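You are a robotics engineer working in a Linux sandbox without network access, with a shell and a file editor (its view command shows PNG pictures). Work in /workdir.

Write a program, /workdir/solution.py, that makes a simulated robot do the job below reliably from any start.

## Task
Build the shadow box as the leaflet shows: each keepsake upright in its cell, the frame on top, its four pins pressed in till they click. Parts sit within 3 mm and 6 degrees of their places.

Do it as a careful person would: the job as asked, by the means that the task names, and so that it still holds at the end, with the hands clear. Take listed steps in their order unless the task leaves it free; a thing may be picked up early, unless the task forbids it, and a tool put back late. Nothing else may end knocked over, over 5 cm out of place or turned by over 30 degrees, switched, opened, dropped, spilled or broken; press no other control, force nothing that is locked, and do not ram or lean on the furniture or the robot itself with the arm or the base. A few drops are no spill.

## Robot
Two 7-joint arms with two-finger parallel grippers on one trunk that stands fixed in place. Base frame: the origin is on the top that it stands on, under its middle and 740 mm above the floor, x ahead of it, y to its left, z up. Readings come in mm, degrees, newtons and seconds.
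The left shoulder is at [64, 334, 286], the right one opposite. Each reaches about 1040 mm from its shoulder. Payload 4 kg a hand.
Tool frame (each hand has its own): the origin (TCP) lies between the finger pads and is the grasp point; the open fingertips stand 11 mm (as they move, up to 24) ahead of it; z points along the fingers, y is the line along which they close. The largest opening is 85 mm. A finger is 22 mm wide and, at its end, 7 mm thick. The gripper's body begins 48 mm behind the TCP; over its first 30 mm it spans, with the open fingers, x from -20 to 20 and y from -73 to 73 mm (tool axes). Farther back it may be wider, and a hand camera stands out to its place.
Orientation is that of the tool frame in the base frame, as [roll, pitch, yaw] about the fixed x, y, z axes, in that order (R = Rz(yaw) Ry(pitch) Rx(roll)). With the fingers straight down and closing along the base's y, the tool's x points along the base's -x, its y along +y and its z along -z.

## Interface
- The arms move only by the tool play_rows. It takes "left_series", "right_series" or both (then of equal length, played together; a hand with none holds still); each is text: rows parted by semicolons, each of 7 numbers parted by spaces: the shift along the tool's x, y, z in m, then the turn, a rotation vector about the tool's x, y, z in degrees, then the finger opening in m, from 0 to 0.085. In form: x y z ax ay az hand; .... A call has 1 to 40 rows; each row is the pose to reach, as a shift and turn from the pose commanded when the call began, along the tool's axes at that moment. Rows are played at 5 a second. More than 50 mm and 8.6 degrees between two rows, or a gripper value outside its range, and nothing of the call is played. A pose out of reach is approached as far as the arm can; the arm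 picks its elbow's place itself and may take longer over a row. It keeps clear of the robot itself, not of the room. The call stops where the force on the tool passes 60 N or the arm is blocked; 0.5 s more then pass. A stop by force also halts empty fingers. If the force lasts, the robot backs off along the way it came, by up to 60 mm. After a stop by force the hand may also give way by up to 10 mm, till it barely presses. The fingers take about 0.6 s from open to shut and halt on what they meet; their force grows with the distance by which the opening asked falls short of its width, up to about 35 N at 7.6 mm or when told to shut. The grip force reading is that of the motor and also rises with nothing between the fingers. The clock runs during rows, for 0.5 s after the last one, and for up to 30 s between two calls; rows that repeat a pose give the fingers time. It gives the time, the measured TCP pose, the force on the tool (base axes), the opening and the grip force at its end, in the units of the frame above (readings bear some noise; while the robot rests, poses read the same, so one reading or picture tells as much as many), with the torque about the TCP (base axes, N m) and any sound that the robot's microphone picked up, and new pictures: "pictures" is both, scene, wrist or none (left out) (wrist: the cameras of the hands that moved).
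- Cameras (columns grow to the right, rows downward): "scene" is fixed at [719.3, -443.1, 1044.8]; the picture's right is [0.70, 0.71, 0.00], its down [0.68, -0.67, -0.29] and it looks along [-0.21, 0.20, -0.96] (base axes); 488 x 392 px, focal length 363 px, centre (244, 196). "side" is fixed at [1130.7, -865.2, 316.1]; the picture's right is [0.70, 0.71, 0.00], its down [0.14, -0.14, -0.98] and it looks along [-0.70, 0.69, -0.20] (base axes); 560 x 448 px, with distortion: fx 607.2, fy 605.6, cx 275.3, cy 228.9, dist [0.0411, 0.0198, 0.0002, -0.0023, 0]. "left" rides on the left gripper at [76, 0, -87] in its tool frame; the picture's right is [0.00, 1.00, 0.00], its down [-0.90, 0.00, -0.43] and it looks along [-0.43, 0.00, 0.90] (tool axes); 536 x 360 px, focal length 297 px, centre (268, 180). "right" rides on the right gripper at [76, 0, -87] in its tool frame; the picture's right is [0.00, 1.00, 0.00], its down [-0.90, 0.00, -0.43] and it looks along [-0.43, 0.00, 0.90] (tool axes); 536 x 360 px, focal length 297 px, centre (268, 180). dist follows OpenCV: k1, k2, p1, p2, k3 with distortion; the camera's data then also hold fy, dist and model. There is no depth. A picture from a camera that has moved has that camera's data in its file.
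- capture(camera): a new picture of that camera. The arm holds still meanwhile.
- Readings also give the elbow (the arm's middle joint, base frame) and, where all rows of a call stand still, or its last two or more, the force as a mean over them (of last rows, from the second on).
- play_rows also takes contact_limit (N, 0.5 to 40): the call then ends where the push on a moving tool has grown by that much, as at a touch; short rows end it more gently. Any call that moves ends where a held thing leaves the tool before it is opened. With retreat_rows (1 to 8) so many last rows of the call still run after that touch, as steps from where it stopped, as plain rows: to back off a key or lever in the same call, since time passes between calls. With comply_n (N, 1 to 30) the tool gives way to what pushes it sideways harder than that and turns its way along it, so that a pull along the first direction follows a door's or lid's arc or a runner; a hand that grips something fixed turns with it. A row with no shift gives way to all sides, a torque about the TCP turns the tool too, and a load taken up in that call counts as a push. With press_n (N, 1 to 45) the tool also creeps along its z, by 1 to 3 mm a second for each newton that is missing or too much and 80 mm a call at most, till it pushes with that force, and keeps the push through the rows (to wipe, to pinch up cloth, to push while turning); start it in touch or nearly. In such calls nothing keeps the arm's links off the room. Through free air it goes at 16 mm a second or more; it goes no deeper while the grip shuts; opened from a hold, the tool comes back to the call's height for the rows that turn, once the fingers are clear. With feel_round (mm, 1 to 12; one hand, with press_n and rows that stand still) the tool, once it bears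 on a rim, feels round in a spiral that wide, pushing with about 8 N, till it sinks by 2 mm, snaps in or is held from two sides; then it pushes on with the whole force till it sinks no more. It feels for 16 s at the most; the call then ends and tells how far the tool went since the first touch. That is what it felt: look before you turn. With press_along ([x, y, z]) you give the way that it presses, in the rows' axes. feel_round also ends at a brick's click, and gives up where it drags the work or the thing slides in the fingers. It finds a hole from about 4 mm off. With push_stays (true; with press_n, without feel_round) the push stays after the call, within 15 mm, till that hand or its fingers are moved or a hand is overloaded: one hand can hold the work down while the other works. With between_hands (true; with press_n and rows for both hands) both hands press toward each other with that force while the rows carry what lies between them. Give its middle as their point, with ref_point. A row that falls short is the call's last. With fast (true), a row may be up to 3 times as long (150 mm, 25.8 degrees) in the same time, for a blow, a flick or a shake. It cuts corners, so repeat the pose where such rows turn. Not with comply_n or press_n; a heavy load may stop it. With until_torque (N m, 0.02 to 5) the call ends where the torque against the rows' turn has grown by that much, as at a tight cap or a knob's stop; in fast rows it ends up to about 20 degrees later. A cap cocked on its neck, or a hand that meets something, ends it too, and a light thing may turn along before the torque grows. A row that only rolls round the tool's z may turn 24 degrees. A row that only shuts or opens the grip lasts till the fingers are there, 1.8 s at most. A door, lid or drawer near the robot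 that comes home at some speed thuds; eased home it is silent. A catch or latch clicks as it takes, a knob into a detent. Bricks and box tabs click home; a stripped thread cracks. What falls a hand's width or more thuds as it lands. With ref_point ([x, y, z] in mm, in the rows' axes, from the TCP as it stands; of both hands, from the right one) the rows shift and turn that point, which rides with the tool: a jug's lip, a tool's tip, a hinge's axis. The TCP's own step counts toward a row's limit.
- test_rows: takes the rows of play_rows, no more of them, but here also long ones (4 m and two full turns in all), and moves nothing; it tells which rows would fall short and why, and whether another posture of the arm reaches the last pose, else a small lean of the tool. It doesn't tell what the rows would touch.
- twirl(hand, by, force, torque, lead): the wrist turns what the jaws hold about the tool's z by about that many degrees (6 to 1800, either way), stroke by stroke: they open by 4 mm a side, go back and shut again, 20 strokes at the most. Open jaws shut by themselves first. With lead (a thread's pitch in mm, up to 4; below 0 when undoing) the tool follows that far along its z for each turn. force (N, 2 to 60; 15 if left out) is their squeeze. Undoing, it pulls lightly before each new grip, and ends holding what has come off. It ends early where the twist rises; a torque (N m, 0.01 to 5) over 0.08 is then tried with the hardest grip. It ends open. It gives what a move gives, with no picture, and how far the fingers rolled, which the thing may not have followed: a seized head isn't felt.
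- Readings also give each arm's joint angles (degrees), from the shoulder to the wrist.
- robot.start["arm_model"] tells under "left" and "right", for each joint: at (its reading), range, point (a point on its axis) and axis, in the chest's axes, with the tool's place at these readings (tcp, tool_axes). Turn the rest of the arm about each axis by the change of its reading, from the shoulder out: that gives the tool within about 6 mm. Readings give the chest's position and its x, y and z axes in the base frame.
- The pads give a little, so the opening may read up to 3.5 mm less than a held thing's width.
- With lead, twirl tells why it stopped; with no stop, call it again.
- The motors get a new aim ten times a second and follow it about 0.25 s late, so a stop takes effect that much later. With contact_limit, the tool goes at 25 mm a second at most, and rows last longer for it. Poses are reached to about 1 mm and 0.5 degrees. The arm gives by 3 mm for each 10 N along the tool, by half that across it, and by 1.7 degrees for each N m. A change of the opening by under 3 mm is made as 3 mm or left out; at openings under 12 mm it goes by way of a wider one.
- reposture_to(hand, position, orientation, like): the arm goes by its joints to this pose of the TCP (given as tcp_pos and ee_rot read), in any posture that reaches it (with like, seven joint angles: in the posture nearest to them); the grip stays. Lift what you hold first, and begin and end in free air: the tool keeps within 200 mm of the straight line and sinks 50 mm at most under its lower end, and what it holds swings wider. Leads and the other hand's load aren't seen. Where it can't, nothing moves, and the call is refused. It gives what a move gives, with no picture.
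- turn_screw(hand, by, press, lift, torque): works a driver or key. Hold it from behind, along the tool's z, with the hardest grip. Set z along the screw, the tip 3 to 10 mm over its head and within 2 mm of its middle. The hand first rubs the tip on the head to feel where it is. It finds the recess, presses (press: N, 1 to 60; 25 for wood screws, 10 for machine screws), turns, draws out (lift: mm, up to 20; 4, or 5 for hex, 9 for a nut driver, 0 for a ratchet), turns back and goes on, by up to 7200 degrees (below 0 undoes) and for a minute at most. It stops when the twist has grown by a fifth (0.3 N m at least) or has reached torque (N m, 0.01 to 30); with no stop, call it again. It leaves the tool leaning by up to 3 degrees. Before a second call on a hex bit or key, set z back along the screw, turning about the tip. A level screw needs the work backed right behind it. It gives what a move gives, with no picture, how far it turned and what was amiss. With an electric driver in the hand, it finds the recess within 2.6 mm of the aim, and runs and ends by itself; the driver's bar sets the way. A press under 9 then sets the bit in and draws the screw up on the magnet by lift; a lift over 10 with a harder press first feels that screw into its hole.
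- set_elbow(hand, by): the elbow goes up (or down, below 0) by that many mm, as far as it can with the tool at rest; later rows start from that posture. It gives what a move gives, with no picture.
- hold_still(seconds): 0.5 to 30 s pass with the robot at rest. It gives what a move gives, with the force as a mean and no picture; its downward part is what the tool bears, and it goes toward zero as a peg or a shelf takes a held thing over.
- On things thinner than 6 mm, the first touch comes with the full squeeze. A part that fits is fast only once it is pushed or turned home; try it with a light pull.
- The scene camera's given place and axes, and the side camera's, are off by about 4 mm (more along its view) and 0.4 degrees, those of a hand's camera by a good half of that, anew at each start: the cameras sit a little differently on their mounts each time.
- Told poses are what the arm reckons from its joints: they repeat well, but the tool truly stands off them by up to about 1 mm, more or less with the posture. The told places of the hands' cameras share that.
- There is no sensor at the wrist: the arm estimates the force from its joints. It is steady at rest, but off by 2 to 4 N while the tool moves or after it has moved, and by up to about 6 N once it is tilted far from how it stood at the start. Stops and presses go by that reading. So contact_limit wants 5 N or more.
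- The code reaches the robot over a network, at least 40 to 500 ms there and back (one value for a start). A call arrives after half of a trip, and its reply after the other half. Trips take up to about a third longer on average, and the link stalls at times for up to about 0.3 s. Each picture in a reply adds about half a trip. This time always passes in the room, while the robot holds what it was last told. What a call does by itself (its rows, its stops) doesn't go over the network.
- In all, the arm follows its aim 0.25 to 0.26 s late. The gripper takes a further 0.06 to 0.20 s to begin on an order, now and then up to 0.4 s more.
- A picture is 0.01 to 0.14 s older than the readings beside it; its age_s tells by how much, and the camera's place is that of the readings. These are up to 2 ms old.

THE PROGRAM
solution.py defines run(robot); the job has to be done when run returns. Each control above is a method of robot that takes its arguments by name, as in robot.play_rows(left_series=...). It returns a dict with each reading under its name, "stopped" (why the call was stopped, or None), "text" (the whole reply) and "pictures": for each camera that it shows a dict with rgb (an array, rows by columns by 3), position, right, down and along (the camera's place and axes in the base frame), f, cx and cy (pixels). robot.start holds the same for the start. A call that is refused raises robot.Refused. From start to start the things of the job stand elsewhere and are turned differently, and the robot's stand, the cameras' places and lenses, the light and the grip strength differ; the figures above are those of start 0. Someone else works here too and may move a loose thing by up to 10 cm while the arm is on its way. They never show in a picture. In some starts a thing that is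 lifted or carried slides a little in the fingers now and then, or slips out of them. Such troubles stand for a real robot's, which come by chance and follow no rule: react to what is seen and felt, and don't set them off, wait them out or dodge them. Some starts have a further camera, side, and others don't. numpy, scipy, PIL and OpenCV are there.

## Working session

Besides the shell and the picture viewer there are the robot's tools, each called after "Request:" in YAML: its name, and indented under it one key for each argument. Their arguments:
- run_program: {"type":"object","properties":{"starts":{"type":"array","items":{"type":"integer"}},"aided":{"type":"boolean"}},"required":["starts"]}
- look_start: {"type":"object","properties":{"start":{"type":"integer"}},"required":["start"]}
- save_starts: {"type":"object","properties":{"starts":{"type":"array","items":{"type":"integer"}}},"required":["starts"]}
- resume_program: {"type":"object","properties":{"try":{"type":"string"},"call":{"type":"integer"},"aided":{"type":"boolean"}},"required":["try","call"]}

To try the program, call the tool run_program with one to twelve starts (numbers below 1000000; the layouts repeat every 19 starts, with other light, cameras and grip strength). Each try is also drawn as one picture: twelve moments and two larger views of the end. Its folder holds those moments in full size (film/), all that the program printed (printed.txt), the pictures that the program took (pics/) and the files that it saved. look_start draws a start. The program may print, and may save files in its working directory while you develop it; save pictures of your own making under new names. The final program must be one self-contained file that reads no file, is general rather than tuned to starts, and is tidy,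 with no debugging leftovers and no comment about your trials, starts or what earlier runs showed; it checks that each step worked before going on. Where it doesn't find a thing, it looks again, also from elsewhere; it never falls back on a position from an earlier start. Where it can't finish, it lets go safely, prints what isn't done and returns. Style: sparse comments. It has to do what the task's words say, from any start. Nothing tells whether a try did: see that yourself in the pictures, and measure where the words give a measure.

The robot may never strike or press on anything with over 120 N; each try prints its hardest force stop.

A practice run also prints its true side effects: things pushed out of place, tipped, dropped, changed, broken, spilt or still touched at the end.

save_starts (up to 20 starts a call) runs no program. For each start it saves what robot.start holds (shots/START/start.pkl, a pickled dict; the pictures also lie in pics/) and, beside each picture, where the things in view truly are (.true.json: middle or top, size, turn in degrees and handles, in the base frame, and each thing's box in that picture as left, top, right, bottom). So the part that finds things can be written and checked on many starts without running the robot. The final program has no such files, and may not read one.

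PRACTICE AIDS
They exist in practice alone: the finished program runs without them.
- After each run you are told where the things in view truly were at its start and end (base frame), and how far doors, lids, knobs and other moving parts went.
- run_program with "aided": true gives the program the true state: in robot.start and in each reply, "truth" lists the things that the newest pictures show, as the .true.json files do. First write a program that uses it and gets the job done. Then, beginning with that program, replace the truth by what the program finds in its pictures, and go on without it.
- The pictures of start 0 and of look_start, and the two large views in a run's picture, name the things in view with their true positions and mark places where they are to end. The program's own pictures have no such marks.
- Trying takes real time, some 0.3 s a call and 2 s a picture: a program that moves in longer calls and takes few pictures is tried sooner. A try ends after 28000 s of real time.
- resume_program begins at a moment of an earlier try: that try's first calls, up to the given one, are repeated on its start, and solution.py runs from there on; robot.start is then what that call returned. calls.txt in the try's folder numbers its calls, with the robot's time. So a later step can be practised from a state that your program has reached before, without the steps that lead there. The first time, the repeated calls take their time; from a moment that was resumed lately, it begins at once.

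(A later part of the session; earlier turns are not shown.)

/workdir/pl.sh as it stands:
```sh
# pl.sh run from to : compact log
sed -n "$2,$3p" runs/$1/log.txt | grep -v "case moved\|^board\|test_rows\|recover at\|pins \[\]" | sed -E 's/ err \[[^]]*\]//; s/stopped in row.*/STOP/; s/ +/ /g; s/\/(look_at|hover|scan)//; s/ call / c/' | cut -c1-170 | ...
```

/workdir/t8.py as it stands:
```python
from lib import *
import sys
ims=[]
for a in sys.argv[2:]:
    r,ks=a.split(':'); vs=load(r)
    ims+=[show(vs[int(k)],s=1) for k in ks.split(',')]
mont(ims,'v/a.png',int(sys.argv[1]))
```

Request:
run_program:
  starts: [96,97,98,99,100,101,102,103,104,105,106,107]

```text
start 96: the program ran to its end; ended at 1216 s after 637 calls; force stops 0; side effects: none; picture: runs/088_start96/film.png
truly, at the start (base frame, mm): keepsake case middle [560.0, -181.0, 18.0], turned 91.0 degrees; lighthouse tile middle [298.0, -205.0, 19.0], turned -3.0 degrees; star tile middle [399.0, -105.0, 17.0], turned -150.0 degrees; boat tile middle [161.0, -321.0, 15.0], turned -164.0 degrees; compass tile middle [231.0, -104.0, 17.0], turned -93.0 degrees; heart tile middle [383.0, -282.0, 18.0], turned 2.0 degrees; bottle tile middle [298.0, -128.0, 18.0], turned -2.0 degrees; house tile middle [298.0, -282.0, 18.0], turned 1.0 degrees; photo tile middle [409.0, -200.0, 17.0], turned 167.0 degrees; spool tile middle [153.0, -220.0, 16.0], turned -91.0 degrees; long divider middle [778.0, -347.0, 17.0], turned -3.0 degrees; short divider middle [781.0, -281.0, 17.0], turned -3.0 degrees; long divider middle [779.0, -314.0, 17.0], turned -3.0 degrees; short divider middle [782.0, -248.0, 17.0], turned -3.0 degrees; glazed frame middle [782.0, -101.0, 20.0], turned -100.0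 degrees; corner pin middle [172.0, -79.0, 15.0], turned -133.0 degrees
truly, at the end (base frame, mm): keepsake case middle [555.0, -186.0, 18.0], turned 93.0 degrees; lighthouse tile middle [507.0, -247.0, 17.0], turned 93.0 degrees; star tile middle [504.0, -189.0, 15.0], turned 94.0 degrees; boat tile middle [500.0, -130.0, 16.0], turned 93.0 degrees; compass tile middle [557.0, -245.0, 15.0], turned 92.0 degrees; heart tile middle [555.0, -187.0, 16.0], turned 93.0 degrees; bottle tile middle [552.0, -129.0, 16.0], turned 93.0 degrees; house tile middle [608.0, -243.0, 16.0], turned 93.0 degrees; photo tile middle [605.0, -185.0, 15.0], turned 93.0 degrees; spool tile middle [603.0, -126.0, 18.0], turned -87.0 degrees; long divider middle [580.0, -186.0, 19.0], turned -87.0 degrees; short divider middle [553.0, -157.0, 19.0], turned 3.0 degrees; long divider middle [529.0, -188.0, 19.0], turned -87.0 degrees; short divider middle [556.0, -216.0, 19.0], turned 3.0 degrees; glazed frame middle [555.0, -186.0, 41.0], turned -87.0 degrees; corner pin middle [469.0, -98.0, 44.0], turned -34.0 degrees
the boat: something is in the way of the fingers
The shadow box is built.

start 97: the program ran to its end; ended at 1546 s after 868 calls; force stops 0; side effects: none; picture: runs/088_start97/film.png
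truly, at the start (base frame, mm): keepsake case middle [515.0, -172.0, 18.0], turned -82.0 degrees; lighthouse tile middle [248.0, -205.0, 19.0], turned -3.0 degrees; star tile middle [333.0, -128.0, 17.0], turned 0.0 degrees; boat tile middle [163.0, -282.0, 18.0], turned 3.0 degrees; compass tile middle [116.0, -83.0, 15.0], turned 39.0 degrees; heart tile middle [329.0, -305.0, 18.0], turned -169.0 degrees; bottle tile middle [181.0, 17.0, 10.0], turned -6.0 degrees; house tile middle [247.0, -320.0, 18.0], turned 38.0 degrees; photo tile middle [333.0, -205.0, 17.0], turned -3.0 degrees; spool tile middle [163.0, -205.0, 20.0], turned 0.0 degrees; long divider middle [758.0, -328.0, 17.0], turned 2.0 degrees; short divider middle [755.0, -262.0, 17.0], turned 2.0 degrees; long divider middle [756.0, -295.0, 17.0], turned 2.0 degrees; short divider middle [754.0, -229.0, 17.0], turned 2.0 degrees; glazed frame middle [749.0, -118.0, 20.0], turned 2.0 degrees; corner pin middle [112.0, -220.0, 6.0], turned -160.0 degrees
truly, at the end (base frame, mm): keepsake case middle [522.0, -173.0, 18.0], turned -81.0 degrees; lighthouse tile middle [481.0, -238.0, 17.0], turned 99.0 degrees; star tile middle [471.0, -181.0, 15.0], turned 100.0 degrees; boat tile middle [463.0, -123.0, 16.0], turned 99.0 degrees; compass tile middle [531.0, -230.0, 15.0], turned 99.0 degrees; heart tile middle [521.0, -173.0, 16.0], turned 99.0 degrees; bottle tile middle [512.0, -115.0, 16.0], turned 99.0 degrees; house tile middle [580.0, -222.0, 16.0], turned 99.0 degrees; photo tile middle [571.0, -164.0, 15.0], turned 99.0 degrees; spool tile middle [562.0, -108.0, 18.0], turned -81.0 degrees; long divider middle [547.0, -169.0, 19.0], turned -81.0 degrees; short divider middle [517.0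, -144.0, 19.0], turned 9.0 degrees; long divider middle [496.0, -176.0, 19.0], turned -81.0 degrees; short divider middle [526.0, -201.0, 19.0], turned 9.0 degrees; glazed frame middle [522.0, -173.0, 41.0], turned -81.0 degrees; corner pin middle [456.0, -277.0, 45.0], turned -95.0 degrees
the heart: it slipped out of the fingers
a pin: it slipped out of the fingers
a pin: it was not gripped
a pin: it was not gripped
The shadow box is built.

start 98: the program ran to its end; ended at 1443 s after 787 calls; force stops 0; side effects: none; picture: runs/088_start98/film.png
truly, at the start (base frame, mm): keepsake case middle [497.0, -237.0, 18.0], turned -7.0 degrees; lighthouse tile middle [248.0, -205.0, 19.0], turned -3.0 degrees; star tile middle [333.0, -128.0, 17.0], turned 0.0 degrees; boat tile middle [163.0, -282.0, 18.0], turned 3.0 degrees; compass tile middle [113.0, -130.0, 15.0], turned 41.0 degrees; heart tile middle [335.0, -316.0, 18.0], turned 1.0 degrees; bottle tile middle [152.0, 10.0, 10.0], turned 28.0 degrees; house tile middle [248.0, -282.0, 18.0], turned 1.0 degrees; photo tile middle [333.0, -205.0, 17.0], turned -3.0 degrees; spool tile middle [163.0, -205.0, 20.0], turned 0.0 degrees; long divider middle [747.0, -343.0, 17.0], turned 0.0 degrees; short divider middle [747.0, -277.0, 17.0], turned 0.0 degrees; long divider middle [747.0, -310.0, 17.0], turned 0.0 degrees; short divider middle [747.0, -244.0, 17.0], turned 0.0 degrees; glazed frame middle [749.0, -95.0, 20.0], turned -1.0 degrees; corner pin middle [193.0, -129.0, 14.0], turned -35.0 degrees
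truly, at the end (base frame, mm): keepsake case middle [512.0, -239.0, 18.0], turned -5.0 degrees; lighthouse tile middle [458.0, -184.0, 17.0], turned -5.0 degrees; star tile middle [517.0, -188.0, 15.0], turned -5.0 degrees; boat tile middle [574.0, -194.0, 16.0], turned -5.0 degrees; compass tile middle [453.0, -234.0, 15.0], turned -7.0 degrees; heart tile middle [511.0, -238.0, 16.0], turned -5.0 degrees; bottle tile middle [570.0, -244.0, 16.0], turned -6.0 degrees; house tile middle [450.0, -283.0, 16.0], turned -5.0 degrees; photo tile middle [507.0, -289.0, 15.0], turned -4.0 degrees; spool tile middle [566.0, -294.0, 18.0], turned -5.0 degrees; long divider middle [514.0, -214.0, 19.0], turned -5.0 degrees; short divider middle [541.0, -242.0, 19.0], turned 85.0 degrees; long divider middle [509.0, -264.0, 19.0], turned -5.0 degrees; short divider middle [483.0, -236.0, 19.0], turned 85.0 degrees; glazed frame middle [513.0, -239.0, 41.0], turned -5.0 degrees; corner pin middle [612.0, -167.0, 44.0], turned -78.0 degrees
the frame: it slipped out of the fingers
a pin: it was not gripped
a pin: something is in the way of the fingers
The shadow box is built.

start 99: the program ran to its end; ended at 1381 s after 776 calls; force stops 0; side effects: none; picture: runs/088_start99/film.png
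truly, at the start (base frame, mm): keepsake case middle [494.0, -288.0, 18.0], turned 0.0 degrees; lighthouse tile middle [248.0, -205.0, 19.0], turned -3.0 degrees; star tile middle [503.0, -97.0, 9.0], turned -178.0 degrees; boat tile middle [177.0, -282.0, 18.0], turned 97.0 degrees; compass tile middle [147.0, -110.0, 17.0], turned -112.0 degrees; heart tile middle [342.0, -300.0, 18.0], turned 28.0 degrees; bottle tile middle [195.0, 38.0, 10.0], turned 129.0 degrees; house tile middle [248.0, -282.0, 18.0], turned 1.0 degrees; photo tile middle [333.0, -205.0, 17.0], turned -3.0 degrees; spool tile middle [163.0, -205.0, 20.0], turned 0.0 degrees; long divider middle [736.0, -318.0, 17.0], turned -1.0 degrees; short divider middle [737.0, -252.0, 17.0], turned -1.0 degrees; long divider middle [736.0, -285.0, 17.0], turned -1.0 degrees; short divider middle [737.0, -219.0, 17.0], turned -1.0 degrees; glazed frame middle [740.0, -108.0, 20.0], turned -1.0 degrees; corner pin middle [217.0, -76.0, 15.0], turned 33.0 degrees
truly, at the end (base frame, mm): keepsake case middle [510.0, -294.0, 18.0], turned 1.0 degrees; lighthouse tile middle [450.0, -244.0, 17.0], turned 1.0 degrees; star tile middle [508.0, -243.0, 15.0], turned 1.0 degrees; boat tile middle [567.0, -242.0, 16.0], turned 1.0 degrees; compass tile middle [451.0, -295.0, 15.0], turned 0.0 degrees; heart tile middle [509.0, -293.0, 16.0], turned 0.0 degrees; bottle tile middle [568.0, -293.0, 16.0], turned 0.0 degrees; house tile middle [452.0, -345.0, 16.0], turned 1.0 degrees; photo tile middle [510.0, -344.0, 15.0], turned 1.0 degrees; spool tile middle [569.0, -343.0, 18.0], turned 2.0 degrees; long divider middle [510.0, -319.0, 19.0], turned 1.0 degrees; short divider middle [539.0, -293.0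, 19.0], turned -89.0 degrees; long divider middle [509.0, -268.0, 19.0], turned 1.0 degrees; short divider middle [480.0, -294.0, 19.0], turned -89.0 degrees; glazed frame middle [510.0, -294.0, 41.0], turned 1.0 degrees; corner pin middle [605.0, -373.0, 44.0], turned -90.0 degrees
a pin: it does not sit in the fingers as it should
The shadow box is built.

start 100: the program ran to its end; ended at 1265 s after 682 calls; force stops 0; side effects: none; picture: runs/088_start100/film.png
truly, at the start (base frame, mm): keepsake case middle [496.0, -219.0, 18.0], turned -1.0 degrees; lighthouse tile middle [248.0, -205.0, 19.0], turned -3.0 degrees; star tile middle [333.0, -128.0, 17.0], turned 0.0 degrees; boat tile middle [165.0, -299.0, 18.0], turned 103.0 degrees; compass tile middle [138.0, -103.0, 17.0], turned -22.0 degrees; heart tile middle [333.0, -282.0, 18.0], turned 2.0 degrees; bottle tile middle [248.0, -128.0, 18.0], turned -2.0 degrees; house tile middle [248.0, -282.0, 18.0], turned 1.0 degrees; photo tile middle [333.0, -205.0, 17.0], turned -3.0 degrees; spool tile middle [117.0, -198.0, 19.0], turned 38.0 degrees; long divider middle [751.0, -328.0, 17.0], turned 1.0 degrees; short divider middle [750.0, -262.0, 17.0], turned 1.0 degrees; long divider middle [750.0, -295.0, 17.0], turned 1.0 degrees; short divider middle [749.0, -229.0, 17.0], turned 1.0 degrees; glazed frame middle [747.0, -118.0, 20.0], turned 1.0 degrees; corner pin middle [182.0, -238.0, 15.0], turned -174.0 degrees
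truly, at the end (base frame, mm): keepsake case middle [503.0, -220.0, 18.0], turned -1.0 degrees; lighthouse tile middle [445.0, -169.0, 17.0], turned -1.0 degrees; star tile middle [504.0, -169.0, 15.0], turned 0.0 degrees; boat tile middle [562.0, -170.0, 16.0], turned -2.0 degrees; compass tile middle [445.0, -220.0, 15.0], turned 0.0 degrees; heart tile middle [502.0, -220.0, 16.0], turned -1.0 degrees; bottle tile middle [562.0, -221.0, 16.0], turned -1.0 degrees; house tile middle [444.0, -270.0, 16.0], turned 0.0 degrees; photo tile middle [503.0, -271.0, 15.0], turned 0.0 degrees; spool tile middle [561.0, -271.0, 18.0], turned 180.0 degrees; long divider middle [503.0, -246.0, 19.0], turned -1.0 degrees; short divider middle [532.0, -221.0, 19.0], turned 89.0 degrees; long divider middle [503.0, -195.0, 19.0], turned -1.0 degrees; short divider middle [474.0, -220.0, 19.0], turned 89.0 degrees; glazed frame middle [503.0, -221.0, 41.0], turned -1.0 degrees; corner pin middle [411.0, -139.0, 44.0], turned 2.0 degrees
The shadow box is built.

start 101: the program ran to its end; ended at 1110 s after 674 calls; force stops 0; side effects: none; picture: runs/088_start101/film.png
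truly, at the start (base frame, mm): keepsake case middle [555.0, -192.0, 18.0], turned 0.0 degrees; lighthouse tile middle [298.0, -205.0, 19.0], turned -3.0 degrees; star tile middle [414.0, -114.0, 17.0], turned 106.0 degrees; boat tile middle [191.0, -311.0, 18.0], turned -146.0 degrees; compass tile middle [274.0, -107.0, 17.0], turned 112.0 degrees; heart tile middle [383.0, -282.0, 18.0], turned 2.0 degrees; bottle tile middle [297.0, 30.0, 10.0], turned 70.0 degrees; house tile middle [298.0, -282.0, 18.0], turned 1.0 degrees; photo tile middle [409.0, -203.0, 17.0], turned -97.0 degrees; spool tile middle [193.0, -168.0, 20.0], turned 180.0 degrees; long divider middle [785.0, -331.0, 17.0], turned 0.0 degrees; short divider middle [785.0, -265.0, 17.0], turned 0.0 degrees; long divider middle [785.0, -298.0, 17.0], turned 0.0 degrees; short divider middle [785.0, -232.0, 17.0], turned 0.0 degrees; glazed frame middle [785.0, -121.0, 20.0], turned 0.0 degrees; corner pin middle [223.0, -52.0, 27.0], turned -90.0 degrees
truly, at the end (base frame, mm): keepsake case middle [561.0, -188.0, 18.0], turned 1.0 degrees; lighthouse tile middle [500.0, -139.0, 17.0], turned 1.0 degrees; star tile middle [559.0, -137.0, 15.0], turned 1.0 degrees; boat tile middle [618.0, -136.0, 16.0], turned 1.0 degrees; compass tile middle [503.0, -189.0, 15.0], turned 1.0 degrees; heart tile middle [560.0, -187.0, 16.0], turned 1.0 degrees; bottle tile middle [619.0, -186.0, 16.0], turned 1.0 degrees; house tile middle [504.0, -241.0, 16.0], turned 1.0 degrees; photo tile middle [562.0, -239.0, 15.0], turned 1.0 degrees; spool tile middle [620.0, -236.0, 18.0], turned -179.0 degrees; long divider middle [561.0, -213.0, 19.0], turned 1.0 degrees; short divider middle [590.0, -187.0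, 19.0], turned -89.0 degrees; long divider middle [560.0, -163.0, 19.0], turned 1.0 degrees; short divider middle [532.0, -188.0, 19.0], turned 91.0 degrees; glazed frame middle [561.0, -188.0, 41.0], turned 1.0 degrees; corner pin middle [652.0, -105.0, 44.0], turned -83.0 degrees
a pin: something is in the way of the fingers
The shadow box is built.

start 102: the program ran to its end; ended at 1211 s after 618 calls; force stops 0; side effects: none; picture: runs/088_start102/film.png
truly, at the start (base frame, mm): keepsake case middle [548.0, -195.0, 18.0], turned -1.0 degrees; lighthouse tile middle [298.0, -205.0, 19.0], turned -3.0 degrees; star tile middle [383.0, -128.0, 17.0], turned 0.0 degrees; boat tile middle [165.0, -293.0, 16.0], turned 51.0 degrees; compass tile middle [286.0, -117.0, 17.0], turned -38.0 degrees; heart tile middle [376.0, -319.0, 17.0], turned -148.0 degrees; bottle tile middle [190.0, 20.0, 10.0], turned -96.0 degrees; house tile middle [298.0, -282.0, 18.0], turned 1.0 degrees; photo tile middle [383.0, -205.0, 17.0], turned -3.0 degrees; spool tile middle [213.0, -205.0, 20.0], turned 0.0 degrees; long divider middle [792.0, -317.0, 17.0], turned -1.0 degrees; short divider middle [793.0, -251.0, 17.0], turned -1.0 degrees; long divider middle [793.0, -284.0, 17.0], turned -1.0 degrees; short divider middle [794.0, -218.0, 17.0], turned -1.0 degrees; glazed frame middle [795.0, -107.0, 20.0], turned -1.0 degrees; corner pin middle [157.0, -179.0, 7.0], turned 142.0 degrees
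truly, at the end (base frame, mm): keepsake case middle [537.0, -173.0, 18.0], turned -2.0 degrees; lighthouse tile middle [481.0, -121.0, 17.0], turned -2.0 degrees; star tile middle [539.0, -122.0, 15.0], turned -1.0 degrees; boat tile middle [598.0, -124.0, 16.0], turned -1.0 degrees; compass tile middle [479.0, -172.0, 15.0], turned -1.0 degrees; heart tile middle [538.0, -173.0, 16.0], turned -2.0 degrees; bottle tile middle [596.0, -174.0, 16.0], turned -2.0 degrees; house tile middle [478.0, -221.0, 16.0], turned -1.0 degrees; photo tile middle [536.0, -224.0, 15.0], turned 0.0 degrees; spool tile middle [595.0, -225.0, 18.0], turned 0.0 degrees; long divider middle [537.0, -198.0, 19.0], turned -2.0 degrees; short divider middle [567.0, -173.0, 19.0], turned 89.0 degrees; long divider middle [538.0, -147.0, 19.0], turned -2.0 degrees; short divider middle [508.0, -172.0, 19.0], turned 88.0 degrees; glazed frame middle [537.0, -173.0, 41.0], turned -2.0 degrees; corner pin middle [442.0, -251.0, 44.0], turned -53.0 degrees
The shadow box is built.

start 103: the program ran to its end; ended at 922 s after 504 calls; force stops 0; side effects: none; picture: runs/088_start103/film.png
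truly, at the start (base frame, mm): keepsake case middle [502.0, -207.0, 18.0], turned 0.0 degrees; lighthouse tile middle [248.0, -205.0, 19.0], turned -3.0 degrees; star tile middle [333.0, -128.0, 17.0], turned 0.0 degrees; boat tile middle [156.0, -320.0, 17.0], turned -69.0 degrees; compass tile middle [127.0, -122.0, 17.0], turned -111.0 degrees; heart tile middle [340.0, -316.0, 18.0], turned -57.0 degrees; bottle tile middle [248.0, -128.0, 18.0], turned -2.0 degrees; house tile middle [248.0, -282.0, 18.0], turned 1.0 degrees; photo tile middle [333.0, -205.0, 17.0], turned -3.0 degrees; spool tile middle [137.0, -237.0, 20.0], turned 154.0 degrees; long divider middle [737.0, -330.0, 17.0], turned 1.0 degrees; short divider middle [736.0, -264.0, 17.0], turned 1.0 degrees; long divider middle [737.0, -297.0, 17.0], turned 1.0 degrees; short divider middle [735.0, -231.0, 17.0], turned 1.0 degrees; glazed frame middle [733.0, -121.0, 20.0], turned 1.0 degrees; corner pin middle [195.0, -157.0, 15.0], turned -56.0 degrees
truly, at the end (base frame, mm): keepsake case middle [509.0, -192.0, 18.0], turned 2.0 degrees; lighthouse tile middle [449.0, -144.0, 17.0], turned 2.0 degrees; star tile middle [508.0, -141.0, 15.0], turned 3.0 degrees; boat tile middle [566.0, -140.0, 16.0], turned 2.0 degrees; compass tile middle [451.0, -194.0, 15.0], turned 2.0 degrees; heart tile middle [509.0, -191.0, 16.0], turned 2.0 degrees; bottle tile middle [568.0, -189.0, 16.0], turned 1.0 degrees; house tile middle [453.0, -244.0, 16.0], turned 2.0 degrees; photo tile middle [511.0, -242.0, 15.0], turned 2.0 degrees; spool tile middle [137.0, -239.0, 20.0], turned 155.0 degrees; long divider middle [510.0, -217.0, 19.0], turned 2.0 degrees; short divider middle [539.0, -191.0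, 19.0], turned 92.0 degrees; long divider middle [508.0, -166.0, 19.0], turned 2.0 degrees; short divider middle [480.0, -193.0, 19.0], turned 92.0 degrees; glazed frame middle [733.0, -119.0, 20.0], turned 1.0 degrees; corner pin middle [195.0, -160.0, 15.0], turned -87.0 degrees
the spool: it was not gripped
the spool: something is in the way of the fingers
the spool: it is no longer where it was
the spool: it is no longer where it was
the spool: something is in the way of the fingers
the spool: it is no longer where it was
the spool: it is no longer where it was
the spool: it is no longer where it was
Not done: the spool, the frame, a pin, a pin, a pin, a pin

start 104: the program ran to its end; ended at 1352 s after 771 calls; force stops 0; side effects: none; picture: runs/088_start104/film.png
truly, at the start (base frame, mm): keepsake case middle [495.0, -182.0, 18.0], turned 0.0 degrees; lighthouse tile middle [248.0, -205.0, 19.0], turned -3.0 degrees; star tile middle [333.0, -128.0, 17.0], turned 0.0 degrees; boat tile middle [163.0, -282.0, 18.0], turned 3.0 degrees; compass tile middle [109.0, -102.0, 14.0], turned 163.0 degrees; heart tile middle [333.0, -282.0, 18.0], turned 2.0 degrees; bottle tile middle [248.0, -128.0, 18.0], turned -2.0 degrees; house tile middle [238.0, -310.0, 18.0], turned -111.0 degrees; photo tile middle [333.0, -205.0, 17.0], turned -3.0 degrees; spool tile middle [137.0, -215.0, 20.0], turned 173.0 degrees; long divider middle [755.0, -319.0, 17.0], turned 2.0 degrees; short divider middle [753.0, -254.0, 17.0], turned 2.0 degrees; long divider middle [754.0, -286.0, 17.0], turned 2.0 degrees; short divider middle [752.0, -221.0, 17.0], turned 2.0 degrees; glazed frame middle [748.0, -110.0, 20.0], turned 2.0 degrees; corner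 pin middle [186.0, -108.0, 15.0], turned 176.0 degrees
truly, at the end (base frame, mm): keepsake case middle [511.0, -172.0, 18.0], turned 1.0 degrees; lighthouse tile middle [450.0, -124.0, 17.0], turned 1.0 degrees; star tile middle [509.0, -122.0, 15.0], turned 2.0 degrees; boat tile middle [568.0, -121.0, 16.0], turned 2.0 degrees; compass tile middle [452.0, -174.0, 15.0], turned 1.0 degrees; heart tile middle [510.0, -172.0, 16.0], turned 1.0 degrees; bottle tile middle [569.0, -171.0, 16.0], turned 1.0 degrees; house tile middle [454.0, -225.0, 16.0], turned 1.0 degrees; photo tile middle [512.0, -224.0, 15.0], turned 1.0 degrees; spool tile middle [571.0, -221.0, 18.0], turned 1.0 degrees; long divider middle [511.0, -198.0, 19.0], turned 2.0 degrees; short divider middle [540.0, -172.0, 19.0], turned 91.0 degrees; long divider middle [510.0, -147.0, 19.0], turned 1.0 degrees; short divider middle [481.0, -173.0, 19.0], turned 91.0 degrees; glazed frame middle [511.0, -172.0, 41.0], turned 2.0 degrees; corner pin middle [602.0, -89.0, 45.0], turned -37.0 degrees
the spool: it slipped out of the fingers
the spool: something is in the way of the fingers
the spool: something is in the way of the fingers
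the spool: it is no longer where it was
the spool: something is in the way of the fingers
the spool: it is no longer where it was
The shadow box is built.

start 105: the program ran to its end; ended at 1230 s after 691 calls; force stops 0; side effects: none; picture: runs/088_start105/film.png
truly, at the start (base frame, mm): keepsake case middle [558.0, -199.0, 18.0], turned 2.0 degrees; lighthouse tile middle [298.0, -205.0, 19.0], turned -3.0 degrees; star tile middle [408.0, -109.0, 17.0], turned 2.0 degrees; boat tile middle [170.0, -310.0, 17.0], turned -41.0 degrees; compass tile middle [177.0, -126.0, 17.0], turned 118.0 degrees; heart tile middle [383.0, -258.0, 18.0], turned 116.0 degrees; bottle tile middle [166.0, -25.0, 16.0], turned -22.0 degrees; house tile middle [292.0, -307.0, 18.0], turned 106.0 degrees; photo tile middle [405.0, -173.0, 17.0], turned 176.0 degrees; spool tile middle [283.0, -128.0, 20.0], turned -137.0 degrees; long divider middle [796.0, -339.0, 17.0], turned 0.0 degrees; short divider middle [796.0, -273.0, 17.0], turned 0.0 degrees; long divider middle [796.0, -306.0, 17.0], turned 0.0 degrees; short divider middle [796.0, -240.0, 17.0], turned 0.0 degrees; glazed frame middle [796.0, -129.0, 20.0], turned 0.0 degrees; corner pin middle [225.0, -191.0, 15.0], turned 56.0 degrees
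truly, at the end (base frame, mm): keepsake case middle [574.0, -197.0, 18.0], turned 4.0 degrees; lighthouse tile middle [512.0, -150.0, 17.0], turned 4.0 degrees; star tile middle [570.0, -146.0, 15.0], turned 5.0 degrees; boat tile middle [628.0, -142.0, 16.0], turned 4.0 degrees; compass tile middle [515.0, -201.0, 15.0], turned 5.0 degrees; heart tile middle [573.0, -196.0, 16.0], turned 4.0 degrees; bottle tile middle [632.0, -192.0, 16.0], turned 3.0 degrees; house tile middle [518.0, -251.0, 16.0], turned 4.0 degrees; photo tile middle [576.0, -247.0, 15.0], turned 4.0 degrees; spool tile middle [635.0, -242.0, 18.0], turned 4.0 degrees; long divider middle [575.0, -222.0, 19.0], turned 4.0 degrees; short divider middle [603.0, -194.0, 19.0], turned -86.0 degrees; long divider middle [572.0, -171.0, 19.0], turned 4.0 degrees; short divider middle [544.0, -198.0, 19.0], turned -86.0 degrees; glazed frame middle [574.0, -197.0, 41.0], turned 4.0 degrees; corner pin middle [475.0, -123.0, 44.0], turned -103.0 degrees
The shadow box is built.

start 106: the program ran to its end; ended at 1701 s after 920 calls; force stops 0; side effects: none; picture: runs/088_start106/film.png
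truly, at the start (base frame, mm): keepsake case middle [505.0, -208.0, 18.0], turned 100.0 degrees; lighthouse tile middle [248.0, -205.0, 19.0], turned -3.0 degrees; star tile middle [333.0, -128.0, 17.0], turned 0.0 degrees; boat tile middle [163.0, -282.0, 18.0], turned 3.0 degrees; compass tile middle [112.0, -105.0, 15.0], turned 57.0 degrees; heart tile middle [333.0, -282.0, 18.0], turned 2.0 degrees; bottle tile middle [248.0, -128.0, 18.0], turned -2.0 degrees; house tile middle [248.0, -282.0, 18.0], turned 1.0 degrees; photo tile middle [333.0, -205.0, 17.0], turned -3.0 degrees; spool tile middle [163.0, -205.0, 20.0], turned 0.0 degrees; long divider middle [739.0, -339.0, 17.0], turned -2.0 degrees; short divider middle [742.0, -273.0, 17.0], turned -2.0 degrees; long divider middle [741.0, -306.0, 17.0], turned -2.0 degrees; short divider middle [744.0, -240.0, 17.0], turned -2.0 degrees; glazed frame middle [748.0, -129.0, 20.0], turned -2.0 degrees; corner pin middle [119.0, -52.0, 9.0], turned 153.0 degrees
truly, at the end (base frame, mm): keepsake case middle [513.0, -203.0, 18.0], turned 100.0 degrees; lighthouse tile middle [473.0, -270.0, 17.0], turned 100.0 degrees; star tile middle [462.0, -213.0, 15.0], turned 101.0 degrees; boat tile middle [452.0, -155.0, 16.0], turned 100.0 degrees; compass tile middle [523.0, -261.0, 15.0], turned 101.0 degrees; heart tile middle [512.0, -203.0, 16.0], turned 99.0 degrees; bottle tile middle [502.0, -146.0, 16.0], turned 100.0 degrees; house tile middle [573.0, -252.0, 16.0], turned 100.0 degrees; photo tile middle [564.0, -195.0, 15.0], turned 100.0 degrees; spool tile middle [553.0, -137.0, 18.0], turned 100.0 degrees; long divider middle [538.0, -199.0, 19.0], turned -80.0 degrees; short divider middle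 [507.0, -174.0, 19.0], turned 10.0 degrees; long divider middle [488.0, -208.0, 19.0], turned -80.0 degrees; short divider middle [518.0, -232.0, 19.0], turned -170.0 degrees; glazed frame middle [513.0, -203.0, 41.0], turned -80.0 degrees; corner pin middle [609.0, -280.0, 44.0], turned -116.0 degrees
the lighthouse: it slipped out of the fingers
the compass: it is no longer where it was
the compass: it is no longer where it was
the compass: it is no longer where it was
The shadow box is built.

start 107: the program ran to its end; ended at 731 s after 339 calls; force stops 0; side effects: none; picture: runs/088_start107/film.png
truly, at the start (base frame, mm): keepsake case middle [505.0, -192.0, 18.0], turned 0.0 degrees; lighthouse tile middle [248.0, -205.0, 19.0], turned -3.0 degrees; star tile middle [439.0, -56.0, 9.0], turned -87.0 degrees; boat tile middle [163.0, -282.0, 18.0], turned 3.0 degrees; compass tile middle [163.0, -128.0, 17.0], turned -1.0 degrees; heart tile middle [345.0, -307.0, 18.0], turned 80.0 degrees; bottle tile middle [236.0, 45.0, 10.0], turned 83.0 degrees; house tile middle [248.0, -282.0, 18.0], turned 1.0 degrees; photo tile middle [351.0, -174.0, 17.0], turned 128.0 degrees; spool tile middle [163.0, -205.0, 20.0], turned 0.0 degrees; long divider middle [746.0, -339.0, 17.0], turned 0.0 degrees; short divider middle [746.0, -273.0, 17.0], turned 0.0 degrees; long divider middle [746.0, -306.0, 17.0], turned 0.0 degrees; short divider middle [746.0, -240.0, 17.0], turned 0.0 degrees; glazed frame middle [752.0, -101.0, 20.0], turned -14.0 degrees; corner pin middle [123.0, -63.0, 10.0], turned -178.0 degrees
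truly, at the end (base frame, mm): keepsake case middle [503.0, -190.0, 18.0], turned 1.0 degrees; lighthouse tile middle [248.0, -205.0, 19.0], turned -3.0 degrees; star tile middle [439.0, -56.0, 9.0], turned -87.0 degrees; boat tile middle [163.0, -282.0, 18.0], turned 3.0 degrees; compass tile middle [163.0, -128.0, 17.0], turned -1.0 degrees; heart tile middle [345.0, -307.0, 18.0], turned 80.0 degrees; bottle tile middle [236.0, 45.0, 10.0], turned 83.0 degrees; house tile middle [248.0, -282.0, 18.0], turned 1.0 degrees; photo tile middle [351.0, -174.0, 17.0], turned 128.0 degrees; spool tile middle [163.0, -205.0, 20.0], turned 0.0 degrees; long divider middle [504.0, -215.0, 19.0], turned 1.0 degrees; short divider middle [620.0, -197.0, 2.0], turned -90.0 degrees; long divider middle [503.0, -164.0, 19.0], turned 1.0 degrees; short divider middle [746.0, -240.0, 17.0], turned 0.0 degrees; glazed frame middle [752.0, -101.0, 20.0], turned -14.0 degrees; corner pin middle [83.0, -174.0, 7.0], turned 33.0 degrees
a short divider: it slipped out of the fingers
a short divider: something is in the way of the fingers
a short divider: something is in the way of the fingers
a short divider: something is in the way of the fingers
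a short divider: something is in the way of the fingers
a short divider: something is in the way of the fingers
a short divider: something is in the way of the fingers
a short divider: something is in the way of the fingers
Not done: a short divider, a short divider, the lighthouse, the star, the boat, the compass, the heart, the bottle, the house, the photo, the spool, the frame, a pin, a pin, a pin, a pin
```

```bash
cd /workdir; n=$(grep -n "STEP the spool" runs/088_start103/log.txt | head -1 | cut -d: -f1); ./pl.sh 088_start103 $n $((n+120)) | cut -c1-330
```

```text
STEP the spool 586.80
 located [ 136.4 -239.2 8.1 155.3 1.2] 0.96
 plan right 3.24 2.25 24
 #58 see_tile r c328 seen [ 136.8 -238.3 10.7 -25.2 2.6] 0.85
 gripped at [ 139.2 -234.2 36.6] F [-0.4 2.1 3.2] w 31.70 
SETBACK the spool it was not gripped 
STEP the spool 607.10
 located None 0
 #59 look_at_case r c338 #60 inspect r c340 rests [ 3.14 -0. 11.58 -0. -26. 0. ] 0.42
 located [ 654.3 -288.9 9.8 1.6 0.1] 0.13
 #61 locate r c344 located [ 135.7 -239. 8.2 155.7 1.4] 0.67
 #62 bring_near r c347 relay 4.25 1.05 [[332.0, -106.0, 8.0], [332.0, -146.0, 8.0], [332.0, -188.0, 8.0], [332.0, -230.0, 8.0]]
 plan left 1.05 0.25 24
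 #63 see_tile l c354 seen [ 136. -242.7 3.5 154.8 3.2] 0.80
 plan left 3.48 0.25 24
 #64 see_tile l c357 seen [ 135.7 -242.8 3.9 154.8 2. ] 0.82
 in the way at [ 135.3 -244.3 36.5] F [-0.4 0.3 3.3] w 29.10 STOP
SETBACK the spool something is in the way of the fingers 
STEP the spool 649.00
 located None 0
 #65 look_at_case r c367 #66 inspect r c369 rests [ 0. 4.03 12.43 0. -52.63 172.13] 0.45
 located [ 504. -235. 9.4 2.6 0.2] 0.01
 #67 locate r c372 located [ 135.4 -239.8 7.9 154.5 0.6] 0.56
 #68 bring_near r c375 relay 5.20 1.05 [[332.0, -106.0, 8.0], [332.0, -148.0, 8.0], [332.0, -190.0, 8.0], [332.0, -230.0, 8.0]]
 plan left 3.15 0.00 24
 #69 see_tile l c382 seen [ 136.2 -241.8 2.8 154.3 4.9] 0.73
 plan left 7.90 2.25 24
 elbow left [ 46.4 49.4 -37.1 104.5 20.6 11.7 8.8]
 elbow left [ 48. 48.2 -30.9 107.4 -36.4 7.3 85.7]
 #70 see_tile l c395 seen [ 136.7 -238.7 6.6 155.2 14.3] 0.38
SETBACK the spool it is no longer where it was 
STEP the spool 711.30
 located None 0
 #71 look_at_case r c403 #72 inspect r c405 rests [-4.72 0. 14.67 0. 34. 0. ] 0.59
 #73 bring_near r c408 relay 22.03 15.68 [[332.0, -106.0, 8.0], [332.0, -146.0, 8.0], [332.0, -186.0, 8.0], [332.0, -228.0, 8.0]]
 plan right 15.68 3.25 24
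 #74 see_tile r c411 seen [ 516.5 -253.9 40.1 2.7 4. ] 0.04
SETBACK the spool it is no longer where it was 
STEP the spool 743.40
 located None 0
 #75 look_at_case r c415 located [ 346.5 -222.6 9.7 -0.8 0.9] 0.14
 #76 locate r c418 located [ 135.7 -240. 8. 155.6 0.9] 0.38
 #77 locate r c421 located [ 135.7 -240. 8. 155.6 0.9] 0.38
 #78 locate l c427 located [ 135.7 -240. 8. 155.6 0.9] 0.38
 #79 locate r c433 located [ 135.7 -240. 8. 155.6 0.9] 0.38
 #80 locate l c439 located [ 135.7 -240. 8. 155.6 0.9] 0.38
 #81 locate r c445 located [ 135.7 -240. 8. 155.6 0.9] 0.38
 #82 bring_near r c448 relay 7.23 1.05 [[332.0, -106.0, 8.0], [332.0, -148.0, 8.0], [332.0, -188.0, 8.0], [332.0, -230.0, 8.0]]
 plan left 3.39 0.00 24
 #83 see_tile l c455 seen [ 136.3 -242.2 3.1 154.2 4.5] 0.74
 plan left 7.74 0.25 24
 #84 see_tile l c458 seen [ 135.2 -243.5 3.9 154.8 2.4] 0.78
 in the way at [ 135.3 -245.2 36.3] F [-0.7 0.4 2. ] w 28.80 STOP
SETBACK the spool something is in the way of the fingers 
STEP the spool 847.60
 located None 0
 #85 look_at_case r c468 #86 inspect r c470 rests [-4.72 0. 14.67 0. 34. 0. ] 0.54
 #87 bring_near r c473 relay 24.03 15.68 [[332.0, -107.0, 8.0], [332.0, -149.0, 8.0], [332.0, -189.0, 8.0], [332.0, -231.0, 8.0]]
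 plan right 17.00 1.00 24
 #88 see_tile r c476 seen [ 550.2 -292. 26.3 2.7 1.9] 0.04
SETBACK the spool it is no longer where it was 
```

```bash
cd /workdir && a=$(grep -n "# ---- tiles" src/f_job.py | cut -d: -f1); b=$(grep -n "def find_frame" src/f_job.py | cut -d: -f1); sed -n "${a},${b}p" src/f_job.py
```

```text
    # ---- tiles

    def best_of(self, fits):
        """Score and pose of a tile's best match; it counts less if it floats, or where a close look found nothing."""
        def score(fit):
            gap = min(p[2] - self.level(p) for p in apply(fit.pose, Tile.bodies[0]))
            missed = any(apart(fit.pose, T) < 15 for T in self.false)
            return fit.score / (1 + (max(0, gap - 3) / 4) ** 2) * (0.6 if missed else 1)

        return max(((score(fit), fit.pose) for fit in fits), key=lambda match: match[0], default=(0, None))

    def locate(self, tile):
        """From the views at hand, or else in the free cells and then all over the bench."""
        slack = [5, 5, 1, 1, 1, 8]
        score, T = self.best_of(fit for view in self.views.values() for fit in tile.spot(view, BENCH, [9], 2., slack))
        log('  located', info(T) if score else None, score)
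        if score > 0.4:
            return T
        self.use(self.right)
        view, fits = self.look_at_case(230), []
        for cell in CELLS[TILES.index(tile):]:
            if tile.likest([view], tile.both_ways(self.case @ cell))[0] > 0.5 and (T := self.inspect(tile, cell)) is not None:
                return T
        for view in chain([view], self.scan((0, 2, 4, 1, 5, 3))):
            fits += tile.spot(view, BENCH, [9, 36], 2., slack)
            score, T = self.best_of(fits)
            log('  located', info(T), score)
            if score > 0.45:
                break
        if score < 0.22:
            raise Setback("it is not to be seen")
        return T

    def takes(self, tile, T):
        for arm, grasp in product((self.right, self.left), tile.grasps):
            cost = grasp.cost + 0.5 * (arm is self.left) + 0.3 * (arm is not self.working) + self.effort(arm, T @ grasp.pose)
            if cost < np.inf:
                yield cost + self.clash(T @ grasp.pose, grasp.width + 8), arm, grasp

    def setting(self, arm, grasp, cell):
        """The cost of setting a tile in the cell with this grasp, and the tool's poses for it."""
        goals = [self.case @ P @ grasp.pose for P in (entry(cell, 0, 0, 10), cell)]
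        return fouling(cell, cell @ grasp.pose, grasp.width + 4) / 10 + max(self.effort(arm, T) for T in goals), goals

    def ways_to_cell(self, tile, cell, T):
        options = []
        for cost, arm, grasp in self.takes(tile, T):
            effort, goals = self.setting(arm, grasp, cell)
            options.append((cost + effort, arm, grasp, [T @ grasp.pose] + goals))
        return options

    def afloat(self, T, view):
        """A plate that a grip has narrowed looks farther away, as if it had sunk into its ground."""
        z = min(self.level(p) for p in apply(T, Tile.bodies[0])) + 2.5
        return T if T[2, 3] > z - 1.5 else flat(*view.point_at(view.project(T[:3, 3]), z), yaw_of(T))

    def see_tile(self, tile, T):
        """The tile's pose in a fresh view from close by, where it was last seen at T."""
        view, slack, in_case = self.working.look(), [3, 3, 4, 8, 8, 6], self.level(T[:3, 3]) == self.case[2, 3]
        self.mask(view, T[:3, 3])
        self.false = [P for P in self.false if apart(P, T) > 15]
        fits = [tile.match([view], T, slack)]
        if self.best_of(fits)[0] < 0.6:
            fits += tile.spot(view, around(T, 70), [T[2, 3] - 5, T[2, 3] + 3], 1., slack)
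        score, seen = self.best_of(fits)
        log('  seen', info(seen), score)
        if score > (0.25 if in_case else 0.48):
            return tile.nearest(seen if in_case else self.afloat(seen, view), T)
        if in_case and tile.likest([view], [T])[0] > 0.6:
            return T
        self.false.append(T)
        raise Setback("it is no longer where it was")

    def take_tile(self, tile, T, ways):
        """Takes the tile by the best of the ways that there are from its pose; tells the grasp and the tool's goal."""
        for _ in range(5):
            grasp, goals = self.choose(ways(T))
            arm, over = self.working, raised(goals[0], 35)
            arm.travel(over, self.carry if apart(over, arm.aim) > 30 else 0, 70)
            before, T = T, self.see_tile(tile, T)
            change = between(before, T)
            if norm(change[:3]) < 5 and norm(change[3:]) < 5:
                play = next((play for play in (12, 8) if self.clash(T @ grasp.pose, grasp.width + play) == 0), 5)
                self.take(T @ grasp.pose, grasp.width, play, tile.squeeze)
                return grasp, goals[-1]
        raise Setback("its place cannot be made out")

    def wedged(self, T):
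        """Whether the plate of a tile reaches into the far end of the bar."""
        top, x, y = self.boxes()[1]
        p = apply(inv(top) @ T, edges_of(rectangle(54, 46), 0, 4)[:, :3])
        return T[2, 3] < 18 and np.min([x - p[:, 0], p[:, 0] - 40, y - np.abs(p[:, 1])], 0).max() > 4.5

    def plate_grasp(self, T):
        """The tool's pose round a tile's plate on the board, the jaws closing along the bar."""
        yaw = yaw_of(self.board) + wrap(yaw_of(T) - yaw_of(self.board), 90)
        return flat(*T[:2, 3], BOARD_TOP + 0.3, yaw) @ shift(0, -6) @ pointing(90) @ shift(z=-fingertip(54))

    def wriggle(self, hold):
        """The hands draw apart while the right one twists the plate to and fro. True once the pull has gone."""
        def pull():
            return (left.force - right.force) @ along / 2

        left, right, along = self.left, self.right, self.board[:3, 0]
        start, pivot = raised(right.aim, -2), shift(*(right.at[:3, 3] + self.board[:3, :3] @ (-14, 24, 0)))
        for gap, twists in ((18, ()), (36, ()), (36, (-8, -16, -22, -16, -8, 0, 8, 16, 8, 0))):
            drawn = shift(*along * gap / 2)
            way = [drawn @ pivot @ turn(z=a) @ inv(pivot) @ start for a in twists] or right.line(drawn @ start, stride=2)
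            if not self.play_both(left.line(inv(drawn) @ hold, stride=2), way):
                return False
            st(right, 'pull %.1f' % pull())
            if pull() < 5:
                return right.width > 44
        return False

    def work_loose(self, tile, T):
        """Frees a wedged tile while the left hand holds the bar, and lays it on the board."""
        left, right = self.left, self.right
        x, y, _ = self.bare_spots(next(self.scan([0])), 42)[0]
        hold = self.board @ shift(-50, 122.5, BAR_TOP - BOARD_TOP - 9) @ pointing(0, -25) @ shift(z=-fingertip(24))
        right.travel(raised(self.plate_grasp(T), 45), self.carry, 70)
        T, freed = self.see_tile(tile, T), False
        if not self.wedged(T):
            return
        aside = shift(-40, 110, 120) @ hold
        try:
            left.travel(aside, 0, 34)
            left.travel(raised(hold, 20), self.carry)
            if not (left.move(hold, stride=3, contact_limit=8) and left.grip(10) > 19):
                raise Setback("the bar cannot be held")
            for _ in range(10):
                right.travel(raised(self.plate_grasp(T), 22), 0, 64)
                right.move(self.plate_grasp(T), stride=3, contact_limit=8)
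                right.grip(57)
                freed = right.grip(40) > 44 and self.wriggle(hold)
                if freed:
                    right.rise(right.aim[2, 3] + 30, 4)
                    break
                self.play_both(left.line(hold, stride=2), right.line(right.at, stride=2))
                right.grip(64)
                right.rise(right.aim[2, 3] + 45, 4)
                right.travel(raised(self.plate_grasp(T), 45), 0, 70)
                T = self.see_tile(tile, T)
        finally:
            if left.holds():
                left.move(hold, stride=2)
            left.grip(34)
            left.travel(aside, self.carry, exactly=False)
            left.travel(PARKED["left"], exactly=False)
            self.views = {}
        if not freed:
            raise Setback("it is wedged in the bar")
        self.lay(shift(x, y, BOARD_TOP + 0.8) @ pointing(yaw_of(right.aim @ DOWN)) @ shift(z=-fingertip(54)))

    def bring_near(self, tile, cell, T):
        """A tile that no hand takes to its cell with ease is first laid out on the board. Tells its pose."""
        direct = min((way[0] for way in self.ways_to_cell(tile, cell, T)), default=np.inf) + len(self.failed)
        if direct < 4:
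            return T
        spots = self.bare_spots(next(self.scan([0])), 42)
        easy = sorted(((grasp.cost + self.setting(arm, grasp, cell)[0], arm, grasp)
                       for arm, grasp in product((self.right, self.left), tile.grasps)), key=lambda way: way[0])[:6]
        ends = [(min(cost + self.effort(arm, P @ grasp.pose) for cost, arm, grasp in easy), P)
                for P in (flat(x, y, z + 2.5, yaw) for (x, y, z), yaw in product(spots, range(0, 360, 30)))]

        def ways(T):
            return self.transfers(T, self.takes(tile, T), ends)

        log('  relay', direct, min((way[0] for way in ways(T)), default=np.inf), np.array(spots).round().tolist())
        if min((way[0] for way in ways(T)), default=np.inf) > direct - 1:
            return T
        grasp, goal = self.take_tile(tile, T, ways)
        self.lay(goal)
        return goal @ inv(grasp.pose)

    def set_tile(self, tile, cell, grasp):
        """One corner dips into the cell and slides into the cell's corner; the tile is levelled there and lowered."""
        def tool(place, opening=grasp.width):
            T = place @ inv(held)
            return self.case @ raised(T, fouling(cell, T, opening))

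        arm, held = self.working, inv(grasp.pose)
        for _ in range(5):
            held = self.hover(entry(cell, -3.5, 13, 10), held, tile)
            arm.move(tool(entry(cell, -3.5, 3, 10)), stride=3)
            arm.through([tool(entry(cell, *stop)) for stop in ((-3.5, -6.5, 10), (3.5, -6.5, 10), (2, -6.5, 10), (2, -7, 0))], 1.5, 2)
            st(arm, 'entered')
            if arm.at[2, 3] - arm.aim[2, 3] < 2:
                low = at_height(entry(cell, 2, 0, 0), cell[2, 3] + 0.5) @ inv(held)
                drop = fouling(cell, raised(cell, 0.5) @ inv(held), grasp.width + 4)
                goal = self.case @ raised(low, min(drop, 16))
                arm.move(goal, stride=3, contact_limit=6)
                st(arm, 'down %.0f, short by %.1f' % (drop, arm.at[2, 3] - goal[2, 3]))
                if (arm.at @ held)[2, 3] < max(WALL - 12, (goal @ held)[2, 3] + 3):
                    return self.release(grasp.width + 4)
            arm.move(raised(arm.aim, 22), stride=3)
        raise Setback("it does not go into its cell")

    def inspect(self, tile, cell):
        """The pose in which the tile has come to rest in this cell, or None."""
        view = self.look_at((self.case @ cell)[:3, 3], 170)
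        if not self.see_case(view):
            self.regain_case(view)
            view = self.look_at((self.case @ cell)[:3, 3], 170)
        likeness, T = tile.in_cell(view, self.case @ cell)
        log('  rests', between(self.case @ cell, T), likeness)
        return T if likeness > 0.5 else None

    def fit_tile(self, tile, cell):
        def seated(T):
            return norm(between(self.case @ cell, tile.nearest(T, self.case @ cell))) < 6

        T = self.locate(tile)
        if self.wedged(T):
            self.work_loose(tile, T)
            T = self.locate(tile)
        for _ in range(3):
            if not seated(T):
                T = self.bring_near(tile, cell, T)
                self.set_tile(tile, cell, self.take_tile(tile, T, partial(self.ways_to_cell, tile, cell))[0])
            T = self.inspect(tile, cell)
            if T is None:
                break
            if seated(T):
                return
        raise Setback("it does not lie flat in its cell")

    # ---- frame

    def find_frame(self):
```

```bash
cd /workdir && rm -f v/a.png; python3 t8.py 3 088_start103:58,61,63,64,66,70; n=$(grep -n "STEP the spool" runs/088_start104/log.txt | head -1 | cut -d: -f1); ./pl.sh 088_start104 $n $((n+112)) | cut -c1-260
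```

```text
STEP the spool 614.30
 located [ 136.6 -215. 8.5 -7.2 0.3] 0.97
 plan right 2.88 2.25 24
 #59 see_tile r c345 seen [ 137.6 -216.6 10.3 -6.8 2.6] 0.93
SETBACK the spool it slipped out of the fingers 
STEP the spool 632.30
 located None 0
 #60 look_at_case r c353 located [ 510.9 -239.5 13.2 91.8 3.6] 0.01
 #61 locate r c357 located [ 136.4 -216.4 8.4 174.4 1.3] 0.68
 plan right 5.92 2.25 24
 #62 see_tile r c361 seen [ 138.5 -222.8 5.9 174.4 0.4] 0.96
 plan right 6.56 2.25 24
 #63 see_tile r c364 seen [ 138.3 -222.6 5.7 174.5 0.2] 0.96
 in the way at [ 139. -216.9 36.8] F [ 0.3 -2.1 0.7] w 29.20 STOP
SETBACK the spool something is in the way of the fingers 
STEP the spool 656.50
 located None 0
 elbow right [-21.3 35.3 -40.6 98.2 9.7 50.7 70.9]
 #64 look_at_case r c371 located [ 511. -239.5 13.2 92.9 3.6] 0.01
 #65 locate r c375 located [ 136.1 -216.4 8.2 -5.9 1. ] 0.72
 #66 bring_near r c378 relay 4.93 1.67 [[333.0, -106.0, 8.0], [333.0, -148.0, 8.0], [333.0, -190.0, 8.0], [333.0, -230.0, 8.0]]
 plan left 1.67 0.25 24
 #67 see_tile l c385 seen [ 137.1 -221.4 4.4 174.5 1.3] 0.96
 plan left 3.23 0.25 24
 #68 see_tile l c388 seen [ 137.5 -221.8 5.1 -5.5 0.9] 0.96
 in the way at [ 138. -223.8 36.2] F [ 1.7 -1.2 0.2] w 29.20 STOP
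SETBACK the spool something is in the way of the fingers 
STEP the spool 694.90
 located None 0
 #69 look_at_case r c398 #70 inspect r c400 rests [-4.72 0. 14.67 0. 34. -0. ] 0.56
 #71 bring_near r c403 relay 22.03 15.67 [[333.0, -106.0, 8.0], [333.0, -148.0, 8.0], [333.0, -190.0, 8.0], [333.0, -232.0, 8.0]]
 plan right 15.67 3.25 24
 #72 see_tile r c406 seen [ 511.9 -233.5 39.7 1.9 5.2] 0.04
SETBACK the spool it is no longer where it was 
STEP the spool 726.10
 located None 0
 #73 look_at_case r c410 elbow right [ 52.7 40.2 37.8 112.9 -19.1 22.1 -37.6]
 #74 inspect r c413 rests [-4.72 0. 14.67 0. 34. 0. ] 0.48
 located [ 428.5 -164.2 35. 92.4 1.5] 0.07
 #75 locate r c416 located [ 136.6 -216.8 8.3 -5. 1.4] 0.75
 #76 bring_near r c419 relay 6.97 1.78 [[332.0, -106.0, 8.0], [332.0, -148.0, 8.0], [332.0, -190.0, 8.0], [332.0, -230.0, 8.0]]
 plan left 2.60 1.00 24
 #77 see_tile l c425 seen [ 138.4 -216.7 4.9 -4.7 9.1] 0.63
 plan left 4.75 1.00 24
 #78 see_tile l c428 seen [ 137.8 -214.6 4.1 -5.1 4.5] 0.73
 in the way at [ 138.8 -215.8 37.1] F [-1.2 -0.6 0.7] w 28.80 STOP
SETBACK the spool something is in the way of the fingers 
STEP the spool 764.00
 located None 0
 #79 look_at_case r c437 #80 inspect r c439 rests [-4.72 0. 14.67 0. 34. 0. ] 0.59
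 #81 bring_near r c442 relay 24.03 15.68 [[332.0, -106.0, 8.0], [332.0, -146.0, 8.0], [332.0, -188.0, 8.0], [332.0, -230.0, 8.0]]
 plan right 17.00 1.00 24
 #82 see_tile r c445 seen [ 503.2 -233.9 35.1 3.6 9.2] 0.08
SETBACK the spool it is no longer where it was 
STEP the spool 793.00
 located None 0
 #83 look_at_case r c449 located [ 428.9 -163.5 35.3 -88.6 0.9] 0.04
 #84 locate r c452 located [ 137.6 -217. 8.1 175.4 1.5] 0.74
 #85 bring_near r c455 relay 8.97 1.82 [[332.0, -106.0, 8.0], [332.0, -148.0, 8.0], [332.0, -190.0, 8.0], [332.0, -232.0, 8.0]]
 plan left 2.58 1.25 24
 elbow left [ 61.2 52.8 -31.5 78.3 19.7 57.1 91.4]
 #86 see_tile l c463
```

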